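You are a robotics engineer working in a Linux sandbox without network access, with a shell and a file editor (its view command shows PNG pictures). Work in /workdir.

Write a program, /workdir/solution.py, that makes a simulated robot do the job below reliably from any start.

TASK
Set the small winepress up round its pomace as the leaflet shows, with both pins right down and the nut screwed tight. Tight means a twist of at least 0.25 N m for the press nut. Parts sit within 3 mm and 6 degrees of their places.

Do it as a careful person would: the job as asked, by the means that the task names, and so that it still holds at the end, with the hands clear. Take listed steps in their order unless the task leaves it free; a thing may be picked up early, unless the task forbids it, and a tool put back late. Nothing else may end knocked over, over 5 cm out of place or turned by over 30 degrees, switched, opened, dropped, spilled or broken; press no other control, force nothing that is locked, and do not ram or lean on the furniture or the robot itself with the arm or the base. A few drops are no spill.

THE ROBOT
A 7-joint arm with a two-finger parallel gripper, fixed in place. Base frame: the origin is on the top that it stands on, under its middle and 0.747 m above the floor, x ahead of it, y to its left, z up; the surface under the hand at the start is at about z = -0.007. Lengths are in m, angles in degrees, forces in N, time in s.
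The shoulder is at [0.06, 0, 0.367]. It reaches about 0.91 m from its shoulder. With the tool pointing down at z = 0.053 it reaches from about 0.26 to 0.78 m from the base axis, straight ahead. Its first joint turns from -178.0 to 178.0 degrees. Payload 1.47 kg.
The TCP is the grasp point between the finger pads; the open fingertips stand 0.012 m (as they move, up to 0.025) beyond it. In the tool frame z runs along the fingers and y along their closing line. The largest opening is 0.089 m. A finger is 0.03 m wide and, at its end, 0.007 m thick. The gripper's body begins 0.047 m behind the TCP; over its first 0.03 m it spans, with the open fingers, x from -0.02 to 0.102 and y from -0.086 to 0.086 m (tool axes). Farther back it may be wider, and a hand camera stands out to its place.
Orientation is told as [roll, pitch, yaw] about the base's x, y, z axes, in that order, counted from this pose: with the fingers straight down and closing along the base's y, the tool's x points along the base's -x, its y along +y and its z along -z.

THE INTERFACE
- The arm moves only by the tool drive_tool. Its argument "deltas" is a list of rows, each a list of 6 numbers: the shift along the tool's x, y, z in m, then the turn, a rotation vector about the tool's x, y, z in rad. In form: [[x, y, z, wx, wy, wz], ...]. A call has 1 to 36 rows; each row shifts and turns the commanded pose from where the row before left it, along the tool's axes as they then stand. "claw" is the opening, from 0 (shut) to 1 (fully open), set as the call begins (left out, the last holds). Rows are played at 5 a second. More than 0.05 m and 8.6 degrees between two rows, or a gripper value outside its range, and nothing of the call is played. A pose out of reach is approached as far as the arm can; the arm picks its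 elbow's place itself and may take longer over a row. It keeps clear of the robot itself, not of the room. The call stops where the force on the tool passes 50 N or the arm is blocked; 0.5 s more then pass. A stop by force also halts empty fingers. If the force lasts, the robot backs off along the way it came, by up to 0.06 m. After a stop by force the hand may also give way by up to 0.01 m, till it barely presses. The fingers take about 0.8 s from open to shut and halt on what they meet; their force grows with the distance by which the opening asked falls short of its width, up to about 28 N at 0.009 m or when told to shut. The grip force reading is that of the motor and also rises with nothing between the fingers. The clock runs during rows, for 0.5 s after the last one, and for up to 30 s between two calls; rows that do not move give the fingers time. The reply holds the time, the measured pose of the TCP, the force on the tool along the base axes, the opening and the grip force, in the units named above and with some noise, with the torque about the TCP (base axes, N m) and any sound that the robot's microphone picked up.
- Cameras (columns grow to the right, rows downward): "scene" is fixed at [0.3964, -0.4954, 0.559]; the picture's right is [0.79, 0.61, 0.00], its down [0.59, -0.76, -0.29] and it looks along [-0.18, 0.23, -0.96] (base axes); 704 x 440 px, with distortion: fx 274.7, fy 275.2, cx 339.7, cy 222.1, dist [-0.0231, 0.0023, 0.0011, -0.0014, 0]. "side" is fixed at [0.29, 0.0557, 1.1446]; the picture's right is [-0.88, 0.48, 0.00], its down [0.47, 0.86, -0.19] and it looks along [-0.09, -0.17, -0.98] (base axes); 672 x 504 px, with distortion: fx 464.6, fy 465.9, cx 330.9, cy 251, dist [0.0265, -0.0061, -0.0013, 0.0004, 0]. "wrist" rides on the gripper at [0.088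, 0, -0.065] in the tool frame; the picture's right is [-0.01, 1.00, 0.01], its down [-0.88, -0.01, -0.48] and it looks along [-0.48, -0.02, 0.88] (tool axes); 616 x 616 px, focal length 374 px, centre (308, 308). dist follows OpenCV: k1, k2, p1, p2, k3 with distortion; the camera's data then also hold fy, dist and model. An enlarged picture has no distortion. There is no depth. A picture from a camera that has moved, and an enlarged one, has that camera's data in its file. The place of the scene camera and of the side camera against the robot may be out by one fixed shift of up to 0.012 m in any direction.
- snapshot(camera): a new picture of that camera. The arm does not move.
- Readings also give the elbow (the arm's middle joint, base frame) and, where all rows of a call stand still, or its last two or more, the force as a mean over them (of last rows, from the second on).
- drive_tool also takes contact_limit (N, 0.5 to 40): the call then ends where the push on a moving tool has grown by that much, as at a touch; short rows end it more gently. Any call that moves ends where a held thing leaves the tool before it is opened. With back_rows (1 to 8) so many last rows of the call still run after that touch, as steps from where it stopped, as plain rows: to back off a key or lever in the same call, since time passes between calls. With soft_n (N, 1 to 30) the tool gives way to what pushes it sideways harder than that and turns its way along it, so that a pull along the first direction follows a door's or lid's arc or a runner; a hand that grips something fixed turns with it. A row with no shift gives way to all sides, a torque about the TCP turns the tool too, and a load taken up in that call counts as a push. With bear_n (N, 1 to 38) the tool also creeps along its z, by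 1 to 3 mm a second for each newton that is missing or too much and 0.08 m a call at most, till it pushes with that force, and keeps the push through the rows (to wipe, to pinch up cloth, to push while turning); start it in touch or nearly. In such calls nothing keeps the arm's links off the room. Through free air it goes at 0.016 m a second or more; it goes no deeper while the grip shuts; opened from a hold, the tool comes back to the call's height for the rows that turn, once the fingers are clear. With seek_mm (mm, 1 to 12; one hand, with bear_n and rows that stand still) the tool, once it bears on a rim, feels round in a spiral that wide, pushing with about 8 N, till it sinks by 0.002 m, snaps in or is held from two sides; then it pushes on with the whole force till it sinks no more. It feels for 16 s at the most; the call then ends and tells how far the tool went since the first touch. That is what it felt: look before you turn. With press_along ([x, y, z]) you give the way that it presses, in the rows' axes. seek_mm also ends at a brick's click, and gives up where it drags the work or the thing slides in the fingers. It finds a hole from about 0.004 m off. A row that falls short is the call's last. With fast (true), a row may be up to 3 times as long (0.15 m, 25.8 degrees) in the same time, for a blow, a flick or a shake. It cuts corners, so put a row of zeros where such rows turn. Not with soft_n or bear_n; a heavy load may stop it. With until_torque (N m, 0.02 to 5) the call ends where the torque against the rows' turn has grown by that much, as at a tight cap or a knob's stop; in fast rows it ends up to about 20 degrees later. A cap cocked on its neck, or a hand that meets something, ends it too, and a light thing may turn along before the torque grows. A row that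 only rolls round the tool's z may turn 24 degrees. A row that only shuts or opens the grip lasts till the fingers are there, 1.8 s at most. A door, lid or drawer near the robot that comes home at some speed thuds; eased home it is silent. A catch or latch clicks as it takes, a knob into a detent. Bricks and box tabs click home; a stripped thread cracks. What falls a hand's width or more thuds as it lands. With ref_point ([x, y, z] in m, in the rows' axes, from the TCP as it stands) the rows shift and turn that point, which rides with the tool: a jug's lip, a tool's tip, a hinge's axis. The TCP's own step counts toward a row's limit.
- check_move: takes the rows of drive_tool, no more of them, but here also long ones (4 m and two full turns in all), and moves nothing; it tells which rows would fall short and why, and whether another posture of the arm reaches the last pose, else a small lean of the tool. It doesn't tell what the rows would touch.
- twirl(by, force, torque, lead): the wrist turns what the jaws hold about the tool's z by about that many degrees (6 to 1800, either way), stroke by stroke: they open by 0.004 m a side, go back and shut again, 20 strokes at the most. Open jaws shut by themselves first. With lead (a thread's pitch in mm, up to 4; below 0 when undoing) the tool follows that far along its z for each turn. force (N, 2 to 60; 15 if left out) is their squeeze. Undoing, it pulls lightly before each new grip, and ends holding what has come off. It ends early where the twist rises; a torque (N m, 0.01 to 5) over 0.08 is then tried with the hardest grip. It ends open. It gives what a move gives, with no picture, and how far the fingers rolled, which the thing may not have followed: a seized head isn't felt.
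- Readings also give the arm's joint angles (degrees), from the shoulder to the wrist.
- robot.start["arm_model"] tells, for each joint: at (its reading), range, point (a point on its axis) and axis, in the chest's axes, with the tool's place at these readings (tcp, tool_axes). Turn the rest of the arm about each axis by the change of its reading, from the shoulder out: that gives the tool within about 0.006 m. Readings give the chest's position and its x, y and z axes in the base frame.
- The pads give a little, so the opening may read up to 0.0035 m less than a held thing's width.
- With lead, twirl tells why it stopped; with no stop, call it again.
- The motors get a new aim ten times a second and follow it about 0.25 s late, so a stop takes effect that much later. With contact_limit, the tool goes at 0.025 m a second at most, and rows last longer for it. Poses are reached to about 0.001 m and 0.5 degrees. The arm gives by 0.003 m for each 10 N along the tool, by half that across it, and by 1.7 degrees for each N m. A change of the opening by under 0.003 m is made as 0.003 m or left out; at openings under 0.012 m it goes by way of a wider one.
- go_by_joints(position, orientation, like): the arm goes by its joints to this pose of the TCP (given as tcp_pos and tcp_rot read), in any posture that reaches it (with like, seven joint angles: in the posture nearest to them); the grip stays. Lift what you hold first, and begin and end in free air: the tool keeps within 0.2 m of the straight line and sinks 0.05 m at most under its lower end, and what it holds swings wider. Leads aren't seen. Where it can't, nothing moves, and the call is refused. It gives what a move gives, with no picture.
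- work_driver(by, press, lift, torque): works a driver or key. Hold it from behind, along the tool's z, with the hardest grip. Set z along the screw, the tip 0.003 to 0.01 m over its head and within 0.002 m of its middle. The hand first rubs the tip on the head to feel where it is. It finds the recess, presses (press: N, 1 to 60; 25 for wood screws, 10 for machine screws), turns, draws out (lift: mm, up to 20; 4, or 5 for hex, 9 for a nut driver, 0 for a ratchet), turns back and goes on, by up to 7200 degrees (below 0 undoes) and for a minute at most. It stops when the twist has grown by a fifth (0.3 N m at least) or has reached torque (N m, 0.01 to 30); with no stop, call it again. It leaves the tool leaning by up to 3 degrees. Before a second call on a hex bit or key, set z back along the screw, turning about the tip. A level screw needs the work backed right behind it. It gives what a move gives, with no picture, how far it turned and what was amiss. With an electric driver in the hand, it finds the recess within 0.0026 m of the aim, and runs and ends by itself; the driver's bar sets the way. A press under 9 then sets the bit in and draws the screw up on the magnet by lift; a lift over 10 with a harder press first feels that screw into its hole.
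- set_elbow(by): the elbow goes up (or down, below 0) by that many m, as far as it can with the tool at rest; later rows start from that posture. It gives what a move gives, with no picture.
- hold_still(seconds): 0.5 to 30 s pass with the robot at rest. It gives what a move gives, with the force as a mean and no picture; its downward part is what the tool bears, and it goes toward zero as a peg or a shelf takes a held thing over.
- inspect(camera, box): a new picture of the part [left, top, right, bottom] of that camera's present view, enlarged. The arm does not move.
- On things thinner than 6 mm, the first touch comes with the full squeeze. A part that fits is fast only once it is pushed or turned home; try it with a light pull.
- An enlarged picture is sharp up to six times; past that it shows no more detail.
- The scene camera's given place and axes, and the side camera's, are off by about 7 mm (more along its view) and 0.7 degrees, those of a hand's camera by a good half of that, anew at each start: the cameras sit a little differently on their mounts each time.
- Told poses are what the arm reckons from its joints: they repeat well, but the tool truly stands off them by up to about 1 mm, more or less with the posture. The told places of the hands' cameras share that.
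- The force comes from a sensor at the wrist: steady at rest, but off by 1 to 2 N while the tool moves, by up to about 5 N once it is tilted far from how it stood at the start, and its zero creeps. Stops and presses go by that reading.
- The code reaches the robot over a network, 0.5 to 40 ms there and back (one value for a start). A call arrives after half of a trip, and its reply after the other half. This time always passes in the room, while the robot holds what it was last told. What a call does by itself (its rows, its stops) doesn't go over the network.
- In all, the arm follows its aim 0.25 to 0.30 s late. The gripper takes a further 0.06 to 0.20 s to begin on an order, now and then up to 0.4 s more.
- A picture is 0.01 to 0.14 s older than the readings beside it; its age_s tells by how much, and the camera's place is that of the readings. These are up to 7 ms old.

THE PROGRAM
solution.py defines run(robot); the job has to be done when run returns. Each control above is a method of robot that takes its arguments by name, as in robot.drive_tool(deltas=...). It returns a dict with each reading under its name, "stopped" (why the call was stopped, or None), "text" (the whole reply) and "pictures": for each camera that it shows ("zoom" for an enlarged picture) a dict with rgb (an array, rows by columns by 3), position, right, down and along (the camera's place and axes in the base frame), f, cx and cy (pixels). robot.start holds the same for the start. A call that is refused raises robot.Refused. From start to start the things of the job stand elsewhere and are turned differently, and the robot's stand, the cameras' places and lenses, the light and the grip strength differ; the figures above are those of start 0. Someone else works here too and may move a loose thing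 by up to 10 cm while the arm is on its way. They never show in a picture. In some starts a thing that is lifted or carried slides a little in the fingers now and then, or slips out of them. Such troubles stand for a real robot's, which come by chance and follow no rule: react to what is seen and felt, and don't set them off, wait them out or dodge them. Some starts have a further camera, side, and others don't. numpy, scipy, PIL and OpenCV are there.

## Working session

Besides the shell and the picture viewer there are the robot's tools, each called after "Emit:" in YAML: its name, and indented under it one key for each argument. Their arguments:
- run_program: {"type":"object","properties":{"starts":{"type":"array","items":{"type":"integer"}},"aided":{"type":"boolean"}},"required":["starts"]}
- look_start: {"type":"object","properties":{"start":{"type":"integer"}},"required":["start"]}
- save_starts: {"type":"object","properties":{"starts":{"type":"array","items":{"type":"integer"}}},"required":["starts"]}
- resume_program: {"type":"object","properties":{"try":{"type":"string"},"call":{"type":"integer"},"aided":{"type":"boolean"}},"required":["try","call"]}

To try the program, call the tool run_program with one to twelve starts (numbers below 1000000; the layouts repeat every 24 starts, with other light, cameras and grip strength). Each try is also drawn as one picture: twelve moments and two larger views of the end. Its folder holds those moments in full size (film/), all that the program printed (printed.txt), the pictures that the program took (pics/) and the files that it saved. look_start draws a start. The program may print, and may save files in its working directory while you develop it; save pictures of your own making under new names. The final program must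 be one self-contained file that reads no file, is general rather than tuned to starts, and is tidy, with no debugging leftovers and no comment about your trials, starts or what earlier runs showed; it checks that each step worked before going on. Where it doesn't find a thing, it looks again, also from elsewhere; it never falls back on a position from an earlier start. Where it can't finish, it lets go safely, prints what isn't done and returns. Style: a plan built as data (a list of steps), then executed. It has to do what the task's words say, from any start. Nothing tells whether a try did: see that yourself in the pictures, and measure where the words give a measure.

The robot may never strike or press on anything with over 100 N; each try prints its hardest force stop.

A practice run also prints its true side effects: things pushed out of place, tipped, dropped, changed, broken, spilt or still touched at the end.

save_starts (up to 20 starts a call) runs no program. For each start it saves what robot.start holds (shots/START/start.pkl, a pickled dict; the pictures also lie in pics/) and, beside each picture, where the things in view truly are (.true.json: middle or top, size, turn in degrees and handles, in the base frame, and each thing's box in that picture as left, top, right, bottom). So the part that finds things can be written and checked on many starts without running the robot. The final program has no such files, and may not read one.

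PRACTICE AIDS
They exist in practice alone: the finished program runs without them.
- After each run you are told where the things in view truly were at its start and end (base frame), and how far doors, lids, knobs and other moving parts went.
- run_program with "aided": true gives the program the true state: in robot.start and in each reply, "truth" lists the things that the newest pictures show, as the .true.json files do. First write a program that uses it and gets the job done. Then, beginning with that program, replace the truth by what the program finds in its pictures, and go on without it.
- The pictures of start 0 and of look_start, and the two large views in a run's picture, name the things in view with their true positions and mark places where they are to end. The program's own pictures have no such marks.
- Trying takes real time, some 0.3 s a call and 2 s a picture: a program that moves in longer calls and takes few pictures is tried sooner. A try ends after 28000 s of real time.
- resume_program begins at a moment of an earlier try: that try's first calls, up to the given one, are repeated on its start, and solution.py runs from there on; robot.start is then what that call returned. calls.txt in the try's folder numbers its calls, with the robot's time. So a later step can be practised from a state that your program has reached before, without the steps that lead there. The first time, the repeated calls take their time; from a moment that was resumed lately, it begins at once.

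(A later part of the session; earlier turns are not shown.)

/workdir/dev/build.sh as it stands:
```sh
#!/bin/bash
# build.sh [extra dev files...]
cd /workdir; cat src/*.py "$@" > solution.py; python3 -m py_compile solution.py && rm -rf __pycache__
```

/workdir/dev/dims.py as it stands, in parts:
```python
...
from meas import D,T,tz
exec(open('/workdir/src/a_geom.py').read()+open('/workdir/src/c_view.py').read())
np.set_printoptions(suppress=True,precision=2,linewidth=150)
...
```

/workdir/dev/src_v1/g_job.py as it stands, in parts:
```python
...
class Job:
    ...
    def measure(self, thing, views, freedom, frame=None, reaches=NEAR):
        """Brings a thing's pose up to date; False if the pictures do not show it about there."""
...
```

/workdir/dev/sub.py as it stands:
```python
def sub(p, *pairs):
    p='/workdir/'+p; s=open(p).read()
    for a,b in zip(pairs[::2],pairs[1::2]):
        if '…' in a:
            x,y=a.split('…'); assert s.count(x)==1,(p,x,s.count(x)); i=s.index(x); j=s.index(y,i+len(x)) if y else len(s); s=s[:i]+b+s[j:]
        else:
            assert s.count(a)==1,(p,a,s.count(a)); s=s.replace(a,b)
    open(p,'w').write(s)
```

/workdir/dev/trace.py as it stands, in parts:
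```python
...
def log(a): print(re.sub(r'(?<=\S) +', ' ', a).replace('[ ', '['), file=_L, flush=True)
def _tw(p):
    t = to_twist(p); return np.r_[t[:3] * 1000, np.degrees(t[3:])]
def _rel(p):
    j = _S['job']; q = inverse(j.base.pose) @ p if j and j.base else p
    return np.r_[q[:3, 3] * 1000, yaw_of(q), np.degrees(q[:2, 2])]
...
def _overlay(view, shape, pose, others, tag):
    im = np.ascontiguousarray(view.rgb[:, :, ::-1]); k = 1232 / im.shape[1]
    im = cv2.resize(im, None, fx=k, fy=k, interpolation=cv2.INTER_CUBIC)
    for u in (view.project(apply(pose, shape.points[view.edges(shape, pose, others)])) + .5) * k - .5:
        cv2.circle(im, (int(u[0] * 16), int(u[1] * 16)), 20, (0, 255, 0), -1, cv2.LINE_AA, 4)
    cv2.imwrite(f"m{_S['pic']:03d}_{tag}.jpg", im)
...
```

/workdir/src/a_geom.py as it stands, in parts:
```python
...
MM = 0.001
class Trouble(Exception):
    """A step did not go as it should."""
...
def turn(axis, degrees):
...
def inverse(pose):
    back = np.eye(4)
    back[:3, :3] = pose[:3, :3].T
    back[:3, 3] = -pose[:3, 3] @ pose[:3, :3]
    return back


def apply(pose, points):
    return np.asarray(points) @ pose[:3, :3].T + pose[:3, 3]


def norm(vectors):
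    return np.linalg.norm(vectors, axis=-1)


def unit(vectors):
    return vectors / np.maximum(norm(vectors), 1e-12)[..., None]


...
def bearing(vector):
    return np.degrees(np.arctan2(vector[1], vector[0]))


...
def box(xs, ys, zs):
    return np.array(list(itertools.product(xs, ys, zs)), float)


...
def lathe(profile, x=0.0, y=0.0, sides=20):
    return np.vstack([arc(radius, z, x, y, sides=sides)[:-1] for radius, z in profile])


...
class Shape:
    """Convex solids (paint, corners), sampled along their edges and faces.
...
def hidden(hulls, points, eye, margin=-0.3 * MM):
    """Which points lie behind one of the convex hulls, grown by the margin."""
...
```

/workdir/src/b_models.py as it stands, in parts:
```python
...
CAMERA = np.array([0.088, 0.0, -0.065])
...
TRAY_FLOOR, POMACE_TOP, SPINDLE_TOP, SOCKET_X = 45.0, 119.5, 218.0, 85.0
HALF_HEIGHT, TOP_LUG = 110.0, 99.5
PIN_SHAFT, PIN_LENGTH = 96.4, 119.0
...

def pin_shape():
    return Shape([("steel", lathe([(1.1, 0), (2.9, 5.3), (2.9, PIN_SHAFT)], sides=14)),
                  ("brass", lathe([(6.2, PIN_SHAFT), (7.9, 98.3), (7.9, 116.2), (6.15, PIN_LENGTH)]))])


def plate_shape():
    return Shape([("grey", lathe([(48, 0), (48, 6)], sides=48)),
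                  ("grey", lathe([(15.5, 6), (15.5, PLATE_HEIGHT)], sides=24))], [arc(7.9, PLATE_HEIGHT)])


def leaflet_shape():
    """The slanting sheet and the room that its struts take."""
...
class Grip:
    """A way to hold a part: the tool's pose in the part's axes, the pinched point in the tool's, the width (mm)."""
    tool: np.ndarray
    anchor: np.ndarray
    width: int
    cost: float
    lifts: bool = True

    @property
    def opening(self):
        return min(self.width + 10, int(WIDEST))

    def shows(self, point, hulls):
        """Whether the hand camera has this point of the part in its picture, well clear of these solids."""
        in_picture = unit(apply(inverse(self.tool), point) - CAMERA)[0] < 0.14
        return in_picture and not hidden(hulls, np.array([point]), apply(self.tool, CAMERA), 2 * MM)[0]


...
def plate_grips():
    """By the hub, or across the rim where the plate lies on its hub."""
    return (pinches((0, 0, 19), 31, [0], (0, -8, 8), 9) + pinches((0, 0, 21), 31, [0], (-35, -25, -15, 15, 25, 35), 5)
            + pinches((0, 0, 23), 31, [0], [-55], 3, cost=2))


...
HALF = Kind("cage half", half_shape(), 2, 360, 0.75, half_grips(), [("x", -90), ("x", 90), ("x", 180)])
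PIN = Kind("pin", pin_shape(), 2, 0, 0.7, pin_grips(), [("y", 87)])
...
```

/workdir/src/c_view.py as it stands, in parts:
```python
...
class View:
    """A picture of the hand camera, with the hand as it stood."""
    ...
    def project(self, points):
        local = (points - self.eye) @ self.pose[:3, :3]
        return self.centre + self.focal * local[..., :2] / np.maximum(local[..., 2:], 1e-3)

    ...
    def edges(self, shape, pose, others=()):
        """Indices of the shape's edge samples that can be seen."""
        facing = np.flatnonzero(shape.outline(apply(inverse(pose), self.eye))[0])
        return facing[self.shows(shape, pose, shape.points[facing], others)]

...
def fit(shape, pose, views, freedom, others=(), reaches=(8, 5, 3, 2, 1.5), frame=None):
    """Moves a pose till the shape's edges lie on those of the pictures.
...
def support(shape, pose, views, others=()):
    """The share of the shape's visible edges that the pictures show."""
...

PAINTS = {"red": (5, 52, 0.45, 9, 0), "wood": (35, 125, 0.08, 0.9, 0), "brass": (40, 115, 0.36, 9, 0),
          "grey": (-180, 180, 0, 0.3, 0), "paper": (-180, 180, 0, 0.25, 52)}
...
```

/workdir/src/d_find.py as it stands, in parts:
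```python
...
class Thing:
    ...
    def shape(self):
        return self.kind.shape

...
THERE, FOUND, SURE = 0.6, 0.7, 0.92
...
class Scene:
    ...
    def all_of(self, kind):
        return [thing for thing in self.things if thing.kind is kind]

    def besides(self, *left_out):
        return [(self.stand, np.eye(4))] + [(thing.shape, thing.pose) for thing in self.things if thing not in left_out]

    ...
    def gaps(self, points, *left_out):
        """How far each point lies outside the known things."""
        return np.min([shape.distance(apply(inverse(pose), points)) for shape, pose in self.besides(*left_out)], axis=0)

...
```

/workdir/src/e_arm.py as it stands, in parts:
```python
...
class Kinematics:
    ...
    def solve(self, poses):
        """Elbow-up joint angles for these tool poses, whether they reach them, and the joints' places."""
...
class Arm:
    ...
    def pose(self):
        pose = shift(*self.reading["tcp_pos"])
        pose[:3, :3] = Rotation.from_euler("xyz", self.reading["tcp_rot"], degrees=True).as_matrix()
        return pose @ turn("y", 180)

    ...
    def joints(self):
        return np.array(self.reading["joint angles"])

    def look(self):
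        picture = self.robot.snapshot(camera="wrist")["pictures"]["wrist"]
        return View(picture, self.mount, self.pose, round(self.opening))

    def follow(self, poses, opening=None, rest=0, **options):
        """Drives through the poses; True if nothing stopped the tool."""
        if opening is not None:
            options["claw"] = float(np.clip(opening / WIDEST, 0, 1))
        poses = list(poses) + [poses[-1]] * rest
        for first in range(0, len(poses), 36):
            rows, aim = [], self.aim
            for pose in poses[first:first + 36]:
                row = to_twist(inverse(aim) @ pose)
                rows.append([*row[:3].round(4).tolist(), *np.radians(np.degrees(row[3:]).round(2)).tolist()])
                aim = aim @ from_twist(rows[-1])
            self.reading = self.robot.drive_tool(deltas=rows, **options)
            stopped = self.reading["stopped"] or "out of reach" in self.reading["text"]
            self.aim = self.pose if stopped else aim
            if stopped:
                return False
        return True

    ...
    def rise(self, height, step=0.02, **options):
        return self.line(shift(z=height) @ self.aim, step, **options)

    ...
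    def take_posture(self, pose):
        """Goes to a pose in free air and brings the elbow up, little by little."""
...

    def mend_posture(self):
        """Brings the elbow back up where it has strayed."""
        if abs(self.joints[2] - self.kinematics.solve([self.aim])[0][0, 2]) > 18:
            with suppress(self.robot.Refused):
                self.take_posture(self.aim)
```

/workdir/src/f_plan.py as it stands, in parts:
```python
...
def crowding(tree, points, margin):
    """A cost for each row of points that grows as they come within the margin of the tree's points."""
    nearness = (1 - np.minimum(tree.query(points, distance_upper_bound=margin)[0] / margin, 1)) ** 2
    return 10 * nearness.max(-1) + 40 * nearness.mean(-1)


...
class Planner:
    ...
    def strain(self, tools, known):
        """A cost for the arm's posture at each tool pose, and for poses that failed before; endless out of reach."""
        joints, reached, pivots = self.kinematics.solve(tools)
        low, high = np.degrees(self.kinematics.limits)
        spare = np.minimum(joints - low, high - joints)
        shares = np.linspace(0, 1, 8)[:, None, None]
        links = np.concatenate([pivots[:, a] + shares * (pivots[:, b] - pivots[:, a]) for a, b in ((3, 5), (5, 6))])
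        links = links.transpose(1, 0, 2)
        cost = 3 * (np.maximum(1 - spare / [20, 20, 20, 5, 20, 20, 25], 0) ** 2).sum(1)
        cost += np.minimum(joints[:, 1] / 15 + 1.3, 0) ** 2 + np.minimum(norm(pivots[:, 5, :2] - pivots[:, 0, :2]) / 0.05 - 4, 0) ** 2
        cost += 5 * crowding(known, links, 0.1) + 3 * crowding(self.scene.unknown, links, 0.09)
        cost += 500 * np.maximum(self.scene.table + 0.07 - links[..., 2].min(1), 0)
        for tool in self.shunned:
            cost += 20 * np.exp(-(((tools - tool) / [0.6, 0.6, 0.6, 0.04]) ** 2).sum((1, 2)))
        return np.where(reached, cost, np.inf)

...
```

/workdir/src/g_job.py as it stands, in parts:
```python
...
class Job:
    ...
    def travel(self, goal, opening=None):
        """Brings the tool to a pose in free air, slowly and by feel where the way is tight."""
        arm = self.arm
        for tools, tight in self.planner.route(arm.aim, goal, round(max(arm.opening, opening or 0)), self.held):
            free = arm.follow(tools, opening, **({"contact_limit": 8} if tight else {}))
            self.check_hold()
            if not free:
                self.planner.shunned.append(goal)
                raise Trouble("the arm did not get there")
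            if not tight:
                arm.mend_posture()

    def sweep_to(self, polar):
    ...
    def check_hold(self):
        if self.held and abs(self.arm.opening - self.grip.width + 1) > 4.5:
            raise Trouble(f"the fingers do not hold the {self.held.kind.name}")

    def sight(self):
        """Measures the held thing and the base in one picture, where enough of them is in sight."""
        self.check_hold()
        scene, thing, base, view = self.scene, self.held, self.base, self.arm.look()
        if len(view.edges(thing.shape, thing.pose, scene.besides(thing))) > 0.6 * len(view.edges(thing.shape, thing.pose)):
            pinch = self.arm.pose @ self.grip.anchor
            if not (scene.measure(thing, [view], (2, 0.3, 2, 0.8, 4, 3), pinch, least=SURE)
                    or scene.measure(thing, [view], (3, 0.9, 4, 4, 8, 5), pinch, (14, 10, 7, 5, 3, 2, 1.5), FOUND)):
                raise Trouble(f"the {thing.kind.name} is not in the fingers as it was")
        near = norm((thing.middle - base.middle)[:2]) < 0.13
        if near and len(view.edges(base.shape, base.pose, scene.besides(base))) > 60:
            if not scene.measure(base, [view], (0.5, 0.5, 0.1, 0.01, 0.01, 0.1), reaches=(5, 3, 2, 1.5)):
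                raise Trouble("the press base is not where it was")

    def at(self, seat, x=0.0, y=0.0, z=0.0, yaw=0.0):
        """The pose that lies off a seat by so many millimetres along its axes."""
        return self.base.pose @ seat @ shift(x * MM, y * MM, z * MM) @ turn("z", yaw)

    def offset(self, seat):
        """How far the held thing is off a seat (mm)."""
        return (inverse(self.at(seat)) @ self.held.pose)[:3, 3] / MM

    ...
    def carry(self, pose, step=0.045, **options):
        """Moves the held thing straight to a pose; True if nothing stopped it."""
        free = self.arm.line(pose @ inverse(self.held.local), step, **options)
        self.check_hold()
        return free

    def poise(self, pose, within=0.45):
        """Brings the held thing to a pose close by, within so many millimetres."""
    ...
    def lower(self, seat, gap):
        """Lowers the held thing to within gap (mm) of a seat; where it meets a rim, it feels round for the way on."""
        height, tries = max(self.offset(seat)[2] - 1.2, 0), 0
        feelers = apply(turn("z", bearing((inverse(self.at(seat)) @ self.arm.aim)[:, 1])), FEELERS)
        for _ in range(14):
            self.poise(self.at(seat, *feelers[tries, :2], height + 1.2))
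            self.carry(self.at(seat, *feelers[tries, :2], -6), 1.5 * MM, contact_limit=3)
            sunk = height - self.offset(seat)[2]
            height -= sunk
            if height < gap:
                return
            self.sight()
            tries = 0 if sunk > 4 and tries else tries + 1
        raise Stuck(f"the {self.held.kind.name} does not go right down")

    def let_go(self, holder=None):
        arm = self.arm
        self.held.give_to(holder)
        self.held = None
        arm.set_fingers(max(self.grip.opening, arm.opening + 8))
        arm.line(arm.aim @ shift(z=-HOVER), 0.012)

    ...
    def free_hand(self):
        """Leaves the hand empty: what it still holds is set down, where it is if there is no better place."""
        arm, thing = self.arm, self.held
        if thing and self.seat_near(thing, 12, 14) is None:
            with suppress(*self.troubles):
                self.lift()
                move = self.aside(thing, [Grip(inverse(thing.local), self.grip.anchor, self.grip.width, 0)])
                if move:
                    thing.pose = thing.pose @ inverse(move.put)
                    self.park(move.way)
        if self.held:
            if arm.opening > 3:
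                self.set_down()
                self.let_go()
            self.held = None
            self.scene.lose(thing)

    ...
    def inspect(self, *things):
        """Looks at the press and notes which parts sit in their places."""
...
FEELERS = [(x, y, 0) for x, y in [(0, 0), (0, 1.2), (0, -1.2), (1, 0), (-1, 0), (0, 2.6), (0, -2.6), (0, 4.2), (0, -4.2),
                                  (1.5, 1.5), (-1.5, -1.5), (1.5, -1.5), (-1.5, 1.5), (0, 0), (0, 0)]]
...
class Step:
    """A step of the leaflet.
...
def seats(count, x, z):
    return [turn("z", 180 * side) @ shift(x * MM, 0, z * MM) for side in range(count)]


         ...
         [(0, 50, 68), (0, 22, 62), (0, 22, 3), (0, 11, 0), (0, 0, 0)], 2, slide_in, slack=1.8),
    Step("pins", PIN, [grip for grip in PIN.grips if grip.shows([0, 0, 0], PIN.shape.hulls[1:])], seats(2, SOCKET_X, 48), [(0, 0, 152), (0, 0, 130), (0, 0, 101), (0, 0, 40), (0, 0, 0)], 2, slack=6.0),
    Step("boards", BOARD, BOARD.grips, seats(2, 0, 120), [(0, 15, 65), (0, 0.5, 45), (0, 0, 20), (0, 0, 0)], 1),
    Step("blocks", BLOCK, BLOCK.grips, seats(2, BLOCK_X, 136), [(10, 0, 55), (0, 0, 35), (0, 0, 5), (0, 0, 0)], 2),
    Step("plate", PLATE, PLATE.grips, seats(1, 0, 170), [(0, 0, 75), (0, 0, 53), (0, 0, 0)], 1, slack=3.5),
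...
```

```bash
cd /workdir && cp -r src /tmp/src_024 && cat > /tmp/e.py <<'EOF'
exec(open('/workdir/dev/sub.py').read())
sub('src/b_models.py',
'''def pin_shape():
    return Shape([("steel", lathe([(1.1, 0), (2.9, 5.3), (2.9, PIN_SHAFT)], sides=14)),
                  ("brass", lathe([(6.2, PIN_SHAFT), (7.9, 98.3), (7.9, 116.2), (6.15, PIN_LENGTH)]))])
''','''def pin_shape():
    return Shape([("steel", lathe([(1.1, 0), (2.9, 5.3), (2.9, PIN_SHAFT)], sides=14)),
                  ("brass", lathe([(6.2, PIN_SHAFT), (7.9, 98.3), (7.9, 116.2), (6.15, PIN_LENGTH)]))])


@lru_cache(maxsize=None)
def pin_end(length):
    """The pointed end of a pin, in fine detail."""
    return Shape([("steel", lathe([(1.1, 0), (2.95, 5.3), (2.95, length)], sides=28))], [],
                 [("steel", lathe([(3.4, length - 1), (3.4, length + 1)]))], step=0.6)
''',
'in_picture = unit(apply(inverse(self.tool), point) - CAMERA)[0] < 0.14','in_picture = -0.9 < unit(apply(inverse(self.tool), point) - CAMERA)[0] < 0.14')
sub('src/c_view.py',
'''PAINTS = {''','''def pinpoint(pose, view, pinch):
    """The pose of a pin that may have swung about the pinch, from an enlarged picture of its point."""
    best, most = pose, 0.7
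    for angle in np.arange(-7, 7.1, 0.5):
        frame = pinch @ turn("y", angle)
        guess = fit(pin_end(14), frame @ inverse(pinch) @ pose, [view], (0.01, 0.3, 0.01, 0.5, 0.5, 0.5), (), (7, 4, 2), frame)
        merit = np.mean([support(pin_end(length), guess, [view]) for length in (14, 40)]) - 0.008 * abs(angle)
        if merit > most:
            best, most = guess, merit
    return best


PAINTS = {''')
sub('src/e_arm.py',
'''    def look(self):
''','''    @property
    def stray(self):
        """How far each joint is off the elbow-up posture."""
        return abs(self.joints - self.kinematics.solve([self.aim])[0][0])

    def look(self):
''',
'''    def follow(self, poses,''','''    def zoom(self, view, point):
        """A new picture, enlarged four times round a point in the present view."""
        half = view.size // 8
        middle = np.clip(view.project(point).round().astype(int), half, view.size - half)
        reply = self.robot.inspect(camera="wrist", box=np.r_[middle - half, middle + half].tolist())
        return View(reply["pictures"]["zoom"], self.mount, view.tool, view.opening)

    def follow(self, poses,''',
'''        """Brings the elbow back up where it has strayed."""
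        if abs(self.joints[2] - self.kinematics.solve([self.aim])[0][0, 2]) > 18:
''','''        """Brings the elbow back up where it has strayed; an empty hand goes up to right a wrist that has turned over."""
        elbow, wrist = self.stray[[2, 4]]
        if empty and wrist > 100 and self.rise(0.42 - self.aim[2, 3], 0.04) or elbow > 18:
''',
'def mend_posture(self):','def mend_posture(self, empty):')
sub('src/f_plan.py',
'''        cost += 5 * crowding(known, links''','''        cost += np.clip(joints[:, 5] / 10 - 2, -3, 0) ** 2
        cost += 5 * crowding(known, links''')
sub('src/g_job.py',
'''        arm = self.arm
        for tools, tight in''','''        arm = self.arm
        if not self.held and arm.stray[4] > 100 and arm.rise(0.42 - arm.aim[2, 3], 0.04):
            with suppress(*self.troubles):
                arm.take_posture(arm.aim)
        for tools, tight in''',
'''            if not tight:
                arm.mend_posture()
''','''            if not tight and arm.stray[2] > 18:
                arm.mend_posture()
''',
'''            with suppress(*self.troubles):
                arm.take_posture(arm.aim)
''','''            arm.mend_posture()
''',
'''"""Brings the tool to a pose in free air, slowly and by feel where the way is tight."""''',
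'''"""Brings the tool to a pose in free air, by feel where the way is tight, and keeps wrist and elbow upright."""''',
'    def sight(self):…    def at(self','''    def sight(self):
        """Measures the held thing and the base in one picture, as far as it shows them; False if the base is gone."""
        self.check_hold()
        scene, thing, base, view = self.scene, self.held, self.base, self.arm.look()
        pinch = self.arm.pose @ self.grip.anchor
        plain = len(view.edges(thing.shape, thing.pose, scene.besides(thing))) > 0.6 * len(view.edges(thing.shape, thing.pose))
        if plain and (thing.kind is not PIN or scene.gaps(thing.pose[None, :3, 3], thing) > 12 * MM):
            if not (scene.measure(thing, [view], (2, 0.3, 2, 0.8, 4, 3), pinch, least=SURE)
                    or scene.measure(thing, [view], (3, 0.9, 4, 4, 8, 5), pinch, (14, 10, 7, 5, 3, 2, 1.5), FOUND)):
                raise Trouble(f"the {thing.kind.name} is not in the fingers as it was")
            if thing.kind is PIN and self.grip.shows([0, 0, 0], PIN.shape.hulls[1:]):
                thing.pose = pinpoint(thing.pose, self.arm.zoom(view, apply(thing.pose, [0, 0, 0.012])), pinch)
        near = norm((thing.middle - base.middle)[:2]) < 0.13
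        if near and len(view.edges(base.shape, base.pose, scene.besides(base))) > 60:
            return scene.measure(base, [view], (0.5, 0.5, 0.1, 0.01, 0.01, 0.1), reaches=(5, 3, 2, 1.5))
        return True

''',
'    def lower(self, seat, gap):…            sunk =','''    def lower(self, seat, gap, slope=(0, 0)):
        """Lowers the held thing to within gap (mm) of a seat; where it meets a rim, it feels round for the way on.

        slope is how far the way leads aside of the seat for each millimetre of height.
        """
        height, tries, way = max(self.offset(seat)[2] - 1.2, 0), 0, np.array([*slope, 1])
        feelers = apply(turn("z", bearing((inverse(self.at(seat)) @ self.arm.aim)[:, 1])), FEELERS)
        for _ in range(14):
            self.poise(self.at(seat, *feelers[tries] + (height + 1.2) * way))
            self.carry(self.at(seat, *feelers[tries] - 6 * way), 1.5 * MM, contact_limit=3)
''',
'''                    self.sight()
                    if not free and''','''                    if not self.sight():
                        raise Trouble("the press base is not where it was")
                    if not free and''',
'def set_in(job, seat):…def slide_in','''def set_in(job, seat, gap=5.0, slope=(0, 0)):
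    """Sets the held part down in its seat."""
    job.lower(seat, gap, slope)
    job.held.pose = job.at(seat, *job.offset(seat)[:2] / 2)
    job.let_go(job.base)


def thread_in(job, seat):
    """Leads the held pin through the upper lugs, where these are seen, and on down into its socket."""
    view, lugs = job.arm.look(), []
    for half in job.scene.all_of(HALF):
        job.scene.measure(half, [view], half.freedom)
        ends = apply(inverse(job.at(seat)) @ half.pose, box([SOCKET_X, -SOCKET_X], [-0.5], [TOP_LUG]) * MM)
        lugs.append(min(ends, key=norm))
    x, y, z = np.mean(lugs, axis=0)
    set_in(job, seat, 2.5, (x / z, y / z))


''',
'''    Step("pins", PIN,…    Step("boards"''','''    Step("pins", PIN, [grip for grip in PIN.grips if grip.shows([0, 0, 0], PIN.shape.hulls[1:])], seats(2, SOCKET_X, 48),
         [(0, 0, 152), (0, 0, 130), (0, 0, 101), (0, 0, 40), (0, 0, 0)], 2, thread_in, slack=6.0),
''')
sub('src/e_arm.py','    def mend_posture(self, empty):…','''    def mend_posture(self):
        with suppress(self.robot.Refused):
            self.take_posture(self.aim)
''')
sub('src/b_models.py','''    def shows(self, point, hulls):…def pinches''','''    @property
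    def shows_point(self):
        """Whether the hand camera has the point of a pin so held in its picture, well clear of the pin's head."""
        in_picture = -0.9 < unit(inverse(self.tool)[:3, 3] - CAMERA)[0] < 0.14
        return in_picture and not hidden(PIN.shape.hulls[1:], np.zeros((1, 3)), apply(self.tool, CAMERA), 2 * MM)[0]


''')
sub('src/g_job.py','self.grip.shows([0, 0, 0], PIN.shape.hulls[1:])','self.grip.shows_point','grip.shows([0, 0, 0], PIN.shape.hulls[1:])','grip.shows_point')
sub('dev/trace.py','_si = Job.sight…_run = run','''_pp = pinpoint
def pinpoint(pose, view, pinch):
    p = _pp(pose, view, pinch); s = [round(support(pin_end(n), p, [view]), 2) for n in (14, 40)]; d = (inverse(pose) @ p)[:3, 3] * 1000
    log(f"  {'TIP' if p is pose or norm(d) > 1.5 else 'tip'}{_S['pic']} {s[0]}/{s[1]} d={d} at{_rel(p)}"); _overlay(view, pin_end(14), p, (), 'tip'); return p
_lo = Job.lower
def _lower(s, seat, gap, slope=(0, 0)):
    if s.held.kind is PIN: log(f"  lead {np.array(slope) * 96.5}")
    return _lo(s, seat, gap, slope)
Job.lower = _lower
''')
EOF
python3 /tmp/e.py && dev/build.sh dev/trace.py && sed -n 1,95p src/a_geom.py; cat dev/plan0.py | head -20; cat dev/sum.sh
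```

```text
"""Sets the small winepress up round its pomace: cage halves, pins, boards, blocks, plate and nut.

Every part has a model made of convex solids. The hand camera finds a part by laying the model's
edges over its pictures; the same models keep the hand clear of things. Poses are 4 x 4 matrices
in the robot's base frame, lengths are in metres (shapes in millimetres), angles in degrees.
"""
import itertools
from collections import Counter
from contextlib import suppress
from dataclasses import dataclass, field
from functools import cached_property, lru_cache

import cv2
import numpy as np
from scipy.ndimage import binary_dilation, distance_transform_edt
from scipy.sparse import csr_matrix
from scipy.sparse.csgraph import dijkstra
from scipy.spatial import ConvexHull, cKDTree
from scipy.spatial.transform import Rotation

MM = 0.001


class Trouble(Exception):
    """A step did not go as it should."""


class Stuck(Trouble):
    """A held part was stopped on its way."""


# ---------------------------------------------------------------- poses

def shift(x=0.0, y=0.0, z=0.0):
    pose = np.eye(4)
    pose[:3, 3] = x, y, z
    return pose


def turn(axis, degrees):
    i, j = {"x": (1, 2), "y": (2, 0), "z": (0, 1)}[axis]
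    pose = np.eye(4)
    pose[i, i] = pose[j, j] = np.cos(np.radians(degrees))
    pose[j, i] = np.sin(np.radians(degrees))
    pose[i, j] = -pose[j, i]
    return pose


def from_twist(twist):
    """The pose that has this shift and rotation vector."""
    pose = shift(*twist[:3])
    pose[:3, :3] = Rotation.from_rotvec(twist[3:]).as_matrix()
    return pose


def to_twist(pose):
    return np.r_[pose[:3, 3], Rotation.from_matrix(pose[:3, :3]).as_rotvec()]


def inverse(pose):
    back = np.eye(4)
    back[:3, :3] = pose[:3, :3].T
    back[:3, 3] = -pose[:3, 3] @ pose[:3, :3]
    return back


def apply(pose, points):
    return np.asarray(points) @ pose[:3, :3].T + pose[:3, 3]


def norm(vectors):
    return np.linalg.norm(vectors, axis=-1)


def unit(vectors):
    return vectors / np.maximum(norm(vectors), 1e-12)[..., None]


def wrap(degrees):
    return (degrees + 180.0) % 360.0 - 180.0


def bearing(vector):
    return np.degrees(np.arctan2(vector[1], vector[0]))


def yaw_of(pose):
    return bearing(pose[:, 0])


def tilt_of(pose):
    return np.degrees(np.arccos(np.clip(pose[2, 2], -1, 1)))


def apart(a, b):
exec(open('/workdir/dev/lib.py').read())
class R: Refused=KeyError; start=pickle.load(open('/workdir/shots/0/start.pkl','rb'))
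def job_of(i):
    j=Job(R); sc=j.scene; sc.table,th,u=pickle.load(open(f'/tmp/scene{i}.pkl','rb')); sc.unknown=cKDTree(u); sc.things=[Thing(KN[n],p) for n,p in th]; j.base=sc.things[0]; sc.lost=[]; return j
def play(j,step,only=None):
    o=[]
    for _ in range(6):
        if not j.free_seats(step) or (only and only.seat is not None): break
        try: m,seat=min((j.plan(step,t) for t in ([only] if only else j.scene.all_of(step.kind)) if t.seat is None),key=lambda p:p[0].cost)
        except Trouble as e: o.append('STUCK'); break
        a=j.kinematics.to_polar(m.way[-1]@m.put@m.grip.tool); m.thing.pose=m.way[-1]; m.thing.seat=seat
        o.append(f"{m.cost-15:.0f}/{a[4]:.0f}" if seat is not None else f"PARK{m.cost-15:.0f}t{tilt_of(m.way[-1]):.0f}")
        if m.cost>130 and m.lifts and m.thing.kind is not PIN: p=m.way[-1]; m.thing.pose=shift(*p[:2,3],j.scene.table)@turn('z',yaw_of(p))
    return ' '.join(o)
if __name__=='__main__':
  for i in map(int,sys.argv[1:]):
    j=job_of(i); t0=time.time()
    print(f'{i:2d}',' | '.join(play(j,s) for s in PLAN),round(time.time()-t0),flush=True)
#!/bin/bash
# sum.sh RUN [width]: short story of each try
for d in /workdir/runs/$1*; do echo "== $(basename $d)"; grep -vE '^!! (grasp|seek|park)' $d/log.txt | grep -E '^(VERIFY|park|seek|survey|aside|!!|cpu|Traceback|[A-Za-z_.<>]*(Error|Trouble))|FAIL|FIND|REFUSED|check:|left the tool|heard|out of reach|blocked|passed' | sed -E 's/^!! advance: the/!!/; s/^VERIFY (cage )?/V /; s/ \(next call ([0-9]+)\)/@\1/; s/ d=\[[^]]*\].*//; s/^ +(#[0-9]+) [0-9.]+ .*g[0-9]+ (\[[^]]*\])? ?/\1 /; s/ at\[[^]]*\]//; s/ close=True ok=/ /; s/stopped in row [0-9]+: //; s/ ?\[(.., )*.?.?\]//' | grep -vE "^V .* [0-9./]+ n[0-9]@|^survey@1$" | cut -c1-${2:-90} | uniq | head -${3:-40} | tr '\n' ';' | sed 's/;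 */; /g'; echo; done
```

```bash
cd /workdir && python3 - <<'EOF'
exec(open('/workdir/dev/sub.py').read())
sub('src/b_models.py','"""By the hub, or across the rim where the plate lies on its hub."""','"""By the hub."""')
EOF
dev/build.sh dev/trace.py; ls /tmp/scene*.pkl | wc -l; OMP_NUM_THREADS=1 timeout 560 python3 dev/plan0.py $(ls /tmp/scene*.pkl | sed 's/[^0-9]//g' | sort -n | head -24)
```

```text
24
 0 3/-26 4/26 | 0/8 1/8 | 5/20 8/10 | 0/15 2/-0 | 0/8 | 0/-0 16
 1 2/-26 11/52 | 0/8 4/30 | 7/40 PARK120t0 4/10 | 1/15 3/8 | 0/8 | 0/-15 14
 2 2/-26 8/-35 | 0/8 3/20 | 0/10 11/40 | 1/15 12/-8 | 0/0 | 0/15 17
 3 2/-26 5/35 | 1/18 1/20 | 1/20 6/10 | 1/15 2/25 | 1/15 | PARK120t0 0/15 15
 4 4/35 6/-26 | 1/8 2/20 | 7/40 PARK120t0 7/10 | 1/15 5/35 | 1/15 | PARK120t0 1/15 19
 5 3/26 3/26 | 0/8 3/-8 | 0/10 PARK120t0 1/20 | 1/15 1/8 | 1/25 | 0/-0 11
 6 3/26 5/-26 | 2/34 5/40 | 1/0 6/10 | 0/15 2/-0 | 0/-0 | 2/35 14
 7 3/-35 5/35 | 1/18 3/30 | 0/10 9/40 | 2/25 PARK35t0 20/35 | 1/25 | 13/15 13
 8 3/-26 3/26 | 0/8 4/30 | 2/-0 PARK120t0 9/30 | 1/15 PARK23t0 8/8 | 1/15 | 2/25 15
 9 3/26 5/26 | 2/-28 4/40 | 7/40 9/10 | 1/8 5/15 | 0/-0 | 0/-0 13
10 2/-26 3/26 | 1/18 2/-20 | 7/40 PARK120t0 27/-55 | 1/15 1/15 | 0/0 | 0/0 21
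11 2/-26 3/26 | 1/18 1/-20 | 0/-10 4/10 | 0/15 1/15 | 0/-0 | 1/15 15
12 3/26 3/-26 | 2/28 3/28 | 0/-10 6/40 | 1/15 2/-15 | 0/0 | 2/35 12
13 3/-26 5/35 | 1/18 4/30 | 0/10 PARK22t0 7/40 | 7/25 39/8 | 1/25 | 1/25 17
14 3/26 7/26 | 2/34 3/34 | 0/10 3/20 | 1/15 2/-0 | 0/-0 | 0/-0 10
15 3/26 5/35 | 1/8 4/30 | 4/30 18/10 | 1/15 16/8 | 1/15 | PARK120t0 1/15 14
16 2/-26 5/26 | 0/8 2/20 | 1/20 PARK20t0 3/0 | 1/15 3/15 | 0/8 | 0/15 24
17 3/-26 3/26 | 1/18 6/32 | 0/-10 PARK18t0 0/-10 | 1/15 13/15 | 0/-0 | 0/-0 20
18 3/-26 4/-26 | 0/8 2/20 | 1/10 PARK21t0 4/10 | 0/15 3/0 | 0/8 | 0/15 22
19 3/-26 3/26 | 1/18 5/32 | 0/10 PARK18t0 1/-0 | 1/15 2/15 | 0/8 | 1/15 23
20 3/26 3/26 | 0/8 4/30 | 1/0 4/-10 | 0/15 3/8 | 1/25 | 1/25 12
21 2/-26 3/35 | 0/8 2/20 | 0/10 5/10 | 0/15 3/-0 | 1/15 | 0/15 13
22 3/26 4/-26 | 0/8 1/-0 | 0/-10 PARK120t0 1/20 | 0/15 1/-15 | 0/15 | PARK120t0 0/15 12
23 3/-26 6/52 | 1/8 1/18 | 7/30 13/40 | 1/15 1/15 | 0/15 | 0/15 14
```

Emit:
run_program:
  starts: [51,52,53,55,56,58,61,74]
  aided: true

```text
start 51: the program ran to its end; ended at 910 s after 524 calls; force stops 0; side effects: none; picture: runs/025_start51/film.png
truly, at the start (base frame, m): press base middle [0.323, -0.071, 0.101], turned -100.0 degrees; cage half middle [0.448, 0.159, 0.047], turned -110.0 degrees; cage half middle [0.353, -0.277, 0.047], turned -154.0 degrees; locking pin middle [0.398, -0.442, 0.056], turned -104.0 degrees; locking pin middle [0.444, -0.432, 0.056], turned -97.0 degrees; half-moon board middle [0.293, 0.187, 0.014], turned -138.0 degrees; press block middle [0.503, 0.448, 0.009], turned -86.0 degrees; half-moon board middle [0.168, -0.414, 0.014], turned -171.0 degrees; press block middle [0.334, 0.311, 0.009], turned 170.0 degrees; pressure plate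 middle [0.081, -0.214, 0.006], turned 61.0 degrees; press nut middle [0.123, 0.268, 0.007], turned 97.0 degrees; apple juice bottle middle [0.665, 0.427, 0.147], turned -138.0 degrees
truly, at the end (base frame, m): press base middle [0.323, -0.071, 0.101], turned -100.0 degrees; cage half middle [0.28, -0.064, 0.092], turned -99.0 degrees; cage half middle [0.342, -0.074, 0.092], turned 80.0 degrees; locking pin middle [0.297, -0.152, 0.099], turned 71.0 degrees; locking pin middle [0.326, 0.015, 0.099], turned -51.0 degrees; half-moon board middle [0.341, -0.075, 0.134], turned 80.0 degrees; press block middle [0.306, -0.097, 0.145], turned 80.0 degrees; half-moon board middle [0.282, -0.064, 0.134], turned -99.0 degrees; press block middle [0.316, -0.042, 0.145], turned -99.0 degrees; pressure plate middle [0.311, -0.069, 0.176], turned 140.0 degrees; press nut middle [0.311, -0.069, 0.205], turned -63.0 degrees; leaflet middle [0.662, -0.093, 0.124], turned -81.0 degrees; pin block middle [0.421, -0.438, 0.012], turned 10.0 degrees

start 52: the program ran to its end; ended at 1088 s after 650 calls; force stops 0; side effects: none; picture: runs/025_start52/film.png
truly, at the start (base frame, m): press base middle [0.324, -0.03, 0.102], turned -80.0 degrees; cage half middle [0.439, 0.282, 0.048], turned -175.0 degrees; cage half middle [0.507, -0.361, 0.048], turned 15.0 degrees; locking pin middle [0.284, -0.393, 0.057], turned -140.0 degrees; locking pin middle [0.317, -0.433, 0.057], turned -95.0 degrees; half-moon board middle [0.158, 0.138, 0.015], turned -85.0 degrees; press block middle [0.3, 0.337, 0.01], turned -62.0 degrees; half-moon board middle [0.072, -0.255, 0.015], turned -167.0 degrees; press block middle [0.416, 0.392, 0.01], turned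 179.0 degrees; pressure plate middle [0.257, -0.242, 0.007], turned -84.0 degrees; press nut middle [0.16, 0.265, 0.008], turned 38.0 degrees; leaflet middle [0.564, -0.071, 0.125], turned -92.0 degrees
truly, at the end (base frame, m): press base middle [0.324, -0.03, 0.102], turned -80.0 degrees; cage half middle [0.28, -0.037, 0.093], turned -80.0 degrees; cage half middle [0.343, -0.026, 0.093], turned 100.0 degrees; locking pin middle [0.297, 0.051, 0.1], turned 115.0 degrees; locking pin middle [0.326, -0.115, 0.1], turned -19.0 degrees; half-moon board middle [0.284, -0.037, 0.135], turned -80.0 degrees; press block middle [0.317, -0.059, 0.146], turned 100.0 degrees; half-moon board middle [0.341, -0.027, 0.135], turned 100.0 degrees; press block middle [0.308, -0.005, 0.146], turned -80.0 degrees; pressure plate middle [0.312, -0.032, 0.177], turned -88.0 degrees; press nut middle [0.312, -0.032, 0.206], turned -14.0 degrees; leaflet middle [0.564, -0.071, 0.125], turned -92.0 degrees

start 53: the program ran to its end; ended at 869 s after 484 calls; force stops 0; side effects: none; picture: runs/025_start53/film.png
truly, at the start (base frame, m): press base middle [0.329, -0.22, 0.108], turned -77.0 degrees; cage half middle [0.389, 0.119, 0.054], turned 2.0 degrees; cage half middle [0.372, -0.474, 0.054], turned -61.0 degrees; locking pin middle [0.213, -0.663, 0.063], turned -82.0 degrees; locking pin middle [0.264, -0.658, 0.063], turned -53.0 degrees; half-moon board middle [0.352, -0.012, 0.021], turned 133.0 degrees; press block middle [0.172, 0.303, 0.016], turned -119.0 degrees; half-moon board middle [0.18, 0.112, 0.021], turned -133.0 degrees; press block middle [0.413, 0.253, 0.016], turned -139.0 degrees; pressure plate middle [0.018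, -0.403, 0.013], turned -166.0 degrees; press nut middle [0.178, -0.523, 0.014], turned -120.0 degrees; pin block middle [0.239, -0.66, 0.019], turned 8.0 degrees
truly, at the end (base frame, m): press base middle [0.329, -0.22, 0.108], turned -77.0 degrees; cage half middle [0.347, -0.214, 0.099], turned 104.0 degrees; cage half middle [0.286, -0.229, 0.099], turned -76.0 degrees; locking pin middle [0.337, -0.304, 0.106], turned -162.0 degrees; locking pin middle [0.296, -0.139, 0.106], turned 43.0 degrees; half-moon board middle [0.346, -0.217, 0.141], turned 103.0 degrees; press block middle [0.323, -0.251, 0.152], turned 103.0 degrees; half-moon board middle [0.288, -0.23, 0.141], turned -77.0 degrees; press block middle [0.31, -0.195, 0.152], turned -77.0 degrees; pressure plate middle [0.317, -0.223, 0.183], turned -113.0 degrees; press nut middle [0.317, -0.223, 0.212], turned 170.0 degrees

start 55: the program ran to its end; ended at 1061 s after 669 calls; force stops 0; side effects: none; picture: runs/025_start55/film.png
truly, at the start (base frame, m): press base middle [0.284, 0.018, 0.101], turned -68.0 degrees; cage half middle [0.352, 0.346, 0.047], turned -121.0 degrees; cage half middle [0.423, -0.265, 0.047], turned 112.0 degrees; locking pin middle [0.303, -0.436, 0.056], turned -99.0 degrees; locking pin middle [0.355, -0.446, 0.056], turned -135.0 degrees; half-moon board middle [0.26, -0.297, 0.014], turned 107.0 degrees; press block middle [0.053, 0.448, 0.009], turned -1.0 degrees; half-moon board middle [0.326, 0.19, 0.014], turned -178.0 degrees; press block middle [0.301, 0.517, 0.009], turned 63.0 degrees; pressure plate middle [0.121, -0.217, 0.006], turned -93.0 degrees; press nut middle [0.101, 0.297, 0.007], turned -96.0 degrees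; leaflet middle [0.614, -0.035, 0.124], turned -85.0 degrees
truly, at the end (base frame, m): press base middle [0.284, 0.018, 0.101], turned -68.0 degrees; cage half middle [0.242, 0.002, 0.092], turned -68.0 degrees; cage half middle [0.302, 0.027, 0.092], turned 112.0 degrees; locking pin middle [0.24, 0.093, 0.099], turned 175.0 degrees; locking pin middle [0.304, -0.064, 0.099], turned -12.0 degrees; half-moon board middle [0.245, 0.002, 0.134], turned -68.0 degrees; press block middle [0.283, -0.013, 0.145], turned -68.0 degrees; half-moon board middle [0.3, 0.025, 0.134], turned 112.0 degrees; press block middle [0.263, 0.038, 0.144], turned -67.0 degrees; pressure plate middle [0.272, 0.013, 0.175], turned -138.0 degrees; press nut middle [0.272, 0.014, 0.204], turned 178.0 degrees

start 56: the program ran to its end; ended at 1116 s after 673 calls; force stops 0; side effects: none; picture: runs/025_start56/film.png
truly, at the start (base frame, m): press base middle [0.29, -0.138, 0.102], turned -85.0 degrees; cage half middle [0.449, 0.155, 0.048], turned 5.0 degrees; cage half middle [0.439, -0.447, 0.048], turned -15.0 degrees; locking pin middle [0.389, -0.553, 0.058], turned -93.0 degrees; locking pin middle [0.439, -0.564, 0.058], turned -58.0 degrees; half-moon board middle [0.286, -0.374, 0.016], turned 169.0 degrees; press block middle [0.332, 0.386, 0.01], turned -51.0 degrees; half-moon board middle [0.178, 0.207, 0.016], turned -139.0 degrees; press block middle [0.296, 0.191, 0.01], turned -40.0 degrees; pressure plate middle [0.1, -0.323, 0.007], turned -5.0 degrees; press nut middle [0.239, 0.085, 0.008], turned -111.0 degrees; leaflet middle [0.66, -0.129, 0.126], turned -88.0 degrees; apple juice bottle middle [0.768, 0.282, 0.148], turned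 -80.0 degrees
truly, at the end (base frame, m): press base middle [0.29, -0.138, 0.102], turned -85.0 degrees; cage half middle [0.246, -0.141, 0.093], turned -84.0 degrees; cage half middle [0.309, -0.135, 0.093], turned 96.0 degrees; locking pin middle [0.269, -0.054, 0.1], turned 152.0 degrees; locking pin middle [0.286, -0.222, 0.101], turned 47.0 degrees; half-moon board middle [0.306, -0.137, 0.136], turned 95.0 degrees; press block middle [0.28, -0.168, 0.146], turned 94.0 degrees; half-moon board middle [0.249, -0.142, 0.136], turned -86.0 degrees; press block middle [0.276, -0.112, 0.146], turned 94.0 degrees; pressure plate middle [0.278, -0.139, 0.177], turned 93.0 degrees; press nut middle [0.277, -0.139, 0.206], turned 103.0 degrees; leaflet middle [0.66, -0.129, 0.126], turned -88.0 degrees

start 58: the program ran to its end; ended at 934 s after 544 calls; force stops 0; side effects: none; picture: runs/025_start58/film.png
truly, at the start (base frame, m): press base middle [0.442, 0.058, 0.106], turned -27.0 degrees; cage half middle [0.315, 0.279, 0.052], turned 13.0 degrees; cage half middle [0.692, -0.067, 0.052], turned 106.0 degrees; locking pin middle [0.843, -0.169, 0.061], turned -39.0 degrees; locking pin middle [0.844, -0.122, 0.061], turned -2.0 degrees; half-moon board middle [0.197, 0.027, 0.019], turned -52.0 degrees; press block middle [0.178, 0.338, 0.014], turned 163.0 degrees; half-moon board middle [0.027, 0.266, 0.019], turned -140.0 degrees; press block middle [0.153, 0.469, 0.014], turned 44.0 degrees; pressure plate middle [0.53, -0.131, 0.011], turned 128.0 degrees; press nut middle [0.497, -0.299, 0.012], turned 29.0 degrees; leaflet middle [0.629, 0.346, 0.13], turned -41.0 degrees
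truly, at the end (base frame, m): press base middle [0.442, 0.058, 0.106], turned -27.0 degrees; cage half middle [0.423, 0.019, 0.097], turned -27.0 degrees; cage half middle [0.451, 0.075, 0.097], turned 153.0 degrees; locking pin middle [0.362, 0.086, 0.104], turned -49.0 degrees; locking pin middle [0.512, 0.009, 0.104], turned -176.0 degrees; half-moon board middle [0.45, 0.074, 0.139], turned 153.0 degrees; press block middle [0.462, 0.034, 0.15], turned 153.0 degrees; half-moon board middle [0.424, 0.021, 0.139], turned -27.0 degrees; press block middle [0.41, 0.06, 0.15], turned 153.0 degrees; pressure plate middle [0.437, 0.047, 0.181], turned 102.0 degrees; press nut middle [0.437, 0.047, 0.21], turned -51.0 degrees

start 61: the program ran to its end; ended at 963 s after 570 calls; force stops 0; side effects: none; picture: runs/025_start61/film.png
truly, at the start (base frame, m): press base middle [0.254, -0.118, 0.104], turned -95.0 degrees; cage half middle [0.416, 0.147, 0.05], turned -92.0 degrees; cage half middle [0.388, -0.374, 0.05], turned 87.0 degrees; locking pin middle [0.253, -0.53, 0.06], turned -69.0 degrees; locking pin middle [0.299, -0.51, 0.06], turned -73.0 degrees; half-moon board middle [-0.01, -0.501, 0.018], turned -82.0 degrees; press block middle [0.194, 0.225, 0.012], turned -172.0 degrees; half-moon board middle [0.446, 0.371, 0.018], turned 79.0 degrees; press block middle [0.217, 0.33, 0.012], turned 178.0 degrees; pressure plate middle [0.165, -0.287, 0.009], turned -77.0 degrees; press nut middle [0.221, 0.105, 0.01], turned -23.0 degrees; apple juice bottle middle [0.739, 0.378, 0.15], turned -87.0 degrees; apple juice bottle middle [0.685, 0.483, 0.15], turned -65.0 degrees
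truly, at the end (base frame, m): press base middle [0.255, -0.118, 0.104], turned -95.0 degrees; cage half middle [0.212, -0.114, 0.095], turned -95.0 degrees; cage half middle [0.274, -0.119, 0.095], turned 85.0 degrees; locking pin middle [0.236, -0.201, 0.102], turned 35.0 degrees; locking pin middle [0.25, -0.031, 0.102], turned -44.0 degrees; half-moon board middle [0.213, -0.115, 0.138], turned -94.0 degrees; press block middle [0.245, -0.091, 0.148], turned 85.0 degrees; half-moon board middle [0.272, -0.119, 0.138], turned 85.0 degrees; press block middle [0.24, -0.142, 0.148], turned 86.0 degrees; pressure plate middle [0.243, -0.117, 0.179], turned 83.0 degrees; press nut middle [0.242, -0.117, 0.208], turned -87.0 degrees

start 74: the program ran to its end; ended at 873 s after 497 calls; force stops 0; side effects: none; picture: runs/025_start74/film.png
truly, at the start (base frame, m): press base middle [0.342, -0.197, 0.104], turned -78.0 degrees; cage half middle [0.415, 0.146, 0.05], turned 158.0 degrees; cage half middle [0.444, -0.43, 0.05], turned 85.0 degrees; locking pin middle [0.308, -0.58, 0.059], turned -67.0 degrees; locking pin middle [0.354, -0.56, 0.059], turned -51.0 degrees; half-moon board middle [0.277, -0.002, 0.017], turned -161.0 degrees; press block middle [0.316, 0.286, 0.012], turned -61.0 degrees; half-moon board middle [0.101, -0.456, 0.017], turned 44.0 degrees; press block middle [0.439, 0.288, 0.012], turned -118.0 degrees; pressure plate middle [0.317, -0.427, 0.009], turned -109.0 degrees; press nut middle [0.472, 0.04, 0.01], turned 8.0 degrees; leaflet middle [0.621, -0.256, 0.127], turned -92.0 degrees
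truly, at the end (base frame, m): press base middle [0.342, -0.197, 0.104], turned -78.0 degrees; cage half middle [0.36, -0.194, 0.095], turned 102.0 degrees; cage half middle [0.299, -0.206, 0.095], turned -78.0 degrees; locking pin middle [0.347, -0.283, 0.102], turned -158.0 degrees; locking pin middle [0.312, -0.116, 0.102], turned 0.0 degrees; half-moon board middle [0.301, -0.206, 0.137], turned -78.0 degrees; press block middle [0.336, -0.228, 0.148], turned 101.0 degrees; half-moon board middle [0.359, -0.193, 0.137], turned 101.0 degrees; press block middle [0.323, -0.172, 0.148], turned -78.0 degrees; pressure plate middle [0.329, -0.2, 0.179], turned -158.0 degrees; press nut middle [0.329, -0.2, 0.208], turned -101.0 degrees
```

```bash
cd /workdir && dev/sum.sh 025 70 16; for d in runs/025*; do echo $(basename $d) $(grep -E '^ *(TIP|lead)' $d/log.txt | sed -E 's/ at\[.*//' | tr '\n' ';'); done; ls runs/025_start51 | grep -v jpg | head -30
```

```text
== 025_start51
V nut 0.6/0.9 n10@524; cpu 85; 
== 025_start52
  PIC222x1 board FAIL 0.02; !! board is not where it was; PIC242x2 board FAIL 0.05; FIND248 board True 0.74 err[-0.1 0.2 0.0] yaw0.1 tilt 0.0/0 cpu 34; PIC380x1 block (held) FAIL 0.87; #411 the held thing left the tool; !! fingers do not hold the block; FIND430 block True 0.97 err[0.2 0.5 -0.6] yaw0.4 tilt 0.0/0 cpu 1; PIC452x1 block (held) FAIL 0.91; PIC455x1 block (held) FAIL 0.86; V block 4.9/0.7 NO n7@465; V nut 0.4/0.6 n10@650; cpu 151; 
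== 025_start53
V nut 0.3/0.3 n10@484; cpu 83; 
== 025_start55
  PIC360x1 block (held) FAIL 0.09; !! block does not go into its place; aside ['block', '']@385; park@385; !! fingers do not hold the plate; seek ['plate']@481; FIND496 plate True 0.85 err[-1.0 0.8 -0.3] yaw-86.7 tilt 0.0/0 cpu 1; V nut 0.7/0.3 n10@669; cpu 97; 
== 025_start56
!! fingers do not hold the board; seek ['board']@279; FIND294 board True 0.83 err[-1.4 -0.8 -0.9] yaw-0.4 tilt 0.0/0 cpu 0; #362 the held thing left the tool; !! fingers do not hold the block; seek ['block']@376; FIND386 block True 0.96 err[-1.5 0.2 -0.2] yaw0.4 tilt 0.0/0 cpu 1; park@443; PIC467x1 block (held) FAIL 0.73; #468 the held thing left the tool; !! fingers do not hold the block; FIND485 block True 0.80 err[-0.5 0.6 -0.6] yaw0.0 tilt 0.0/0 cpu 9; V nut 0.7/0.5 n10@673; cpu 123; 
== 025_start58
V block 2.7/0.6 NO n7@378; V nut 0.2/0.1 n10@544; cpu 81; 
== 025_start61
park@258; PIC323x1 block (held) FAIL 0.87; V block 2.5/1.0 NO n6@344; V nut 0.7/0.8 n10@570; cpu 91; 
== 025_start74
V nut 0.6/0.1 n10@497; cpu 83; 
025_start51 lead [0.8 0.7]; lead [0.1 0.3];
025_start52 lead [0.2 0.1]; lead [0.7 -0.2];
025_start53 lead [0.2 0.5]; lead [0.1 -0.3];
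025_start55 TIP135 0.08/0.33 d=[0.0 0.0 0.0]; lead [0.1 -0.3]; lead [0.4 0.2];
025_start56 lead [0.9 0.3]; lead [0.7 -0.7];
025_start58 lead [0.6 0.3]; lead [0.0 0.9];
025_start61 lead [0.3 1.0]; lead [0.2 0.1];
025_start74 lead [-0.0 0.3]; lead [-0.1 -0.2];
calls.txt
film
film.png
log.txt
measures.pkl
pics
printed.txt
solution.py
state126.pkl
state168.pkl
state208.pkl
state248.pkl
state287.pkl
state326.pkl
state36.pkl
state360.pkl
state399.pkl
state417.pkl
state84.pkl
```

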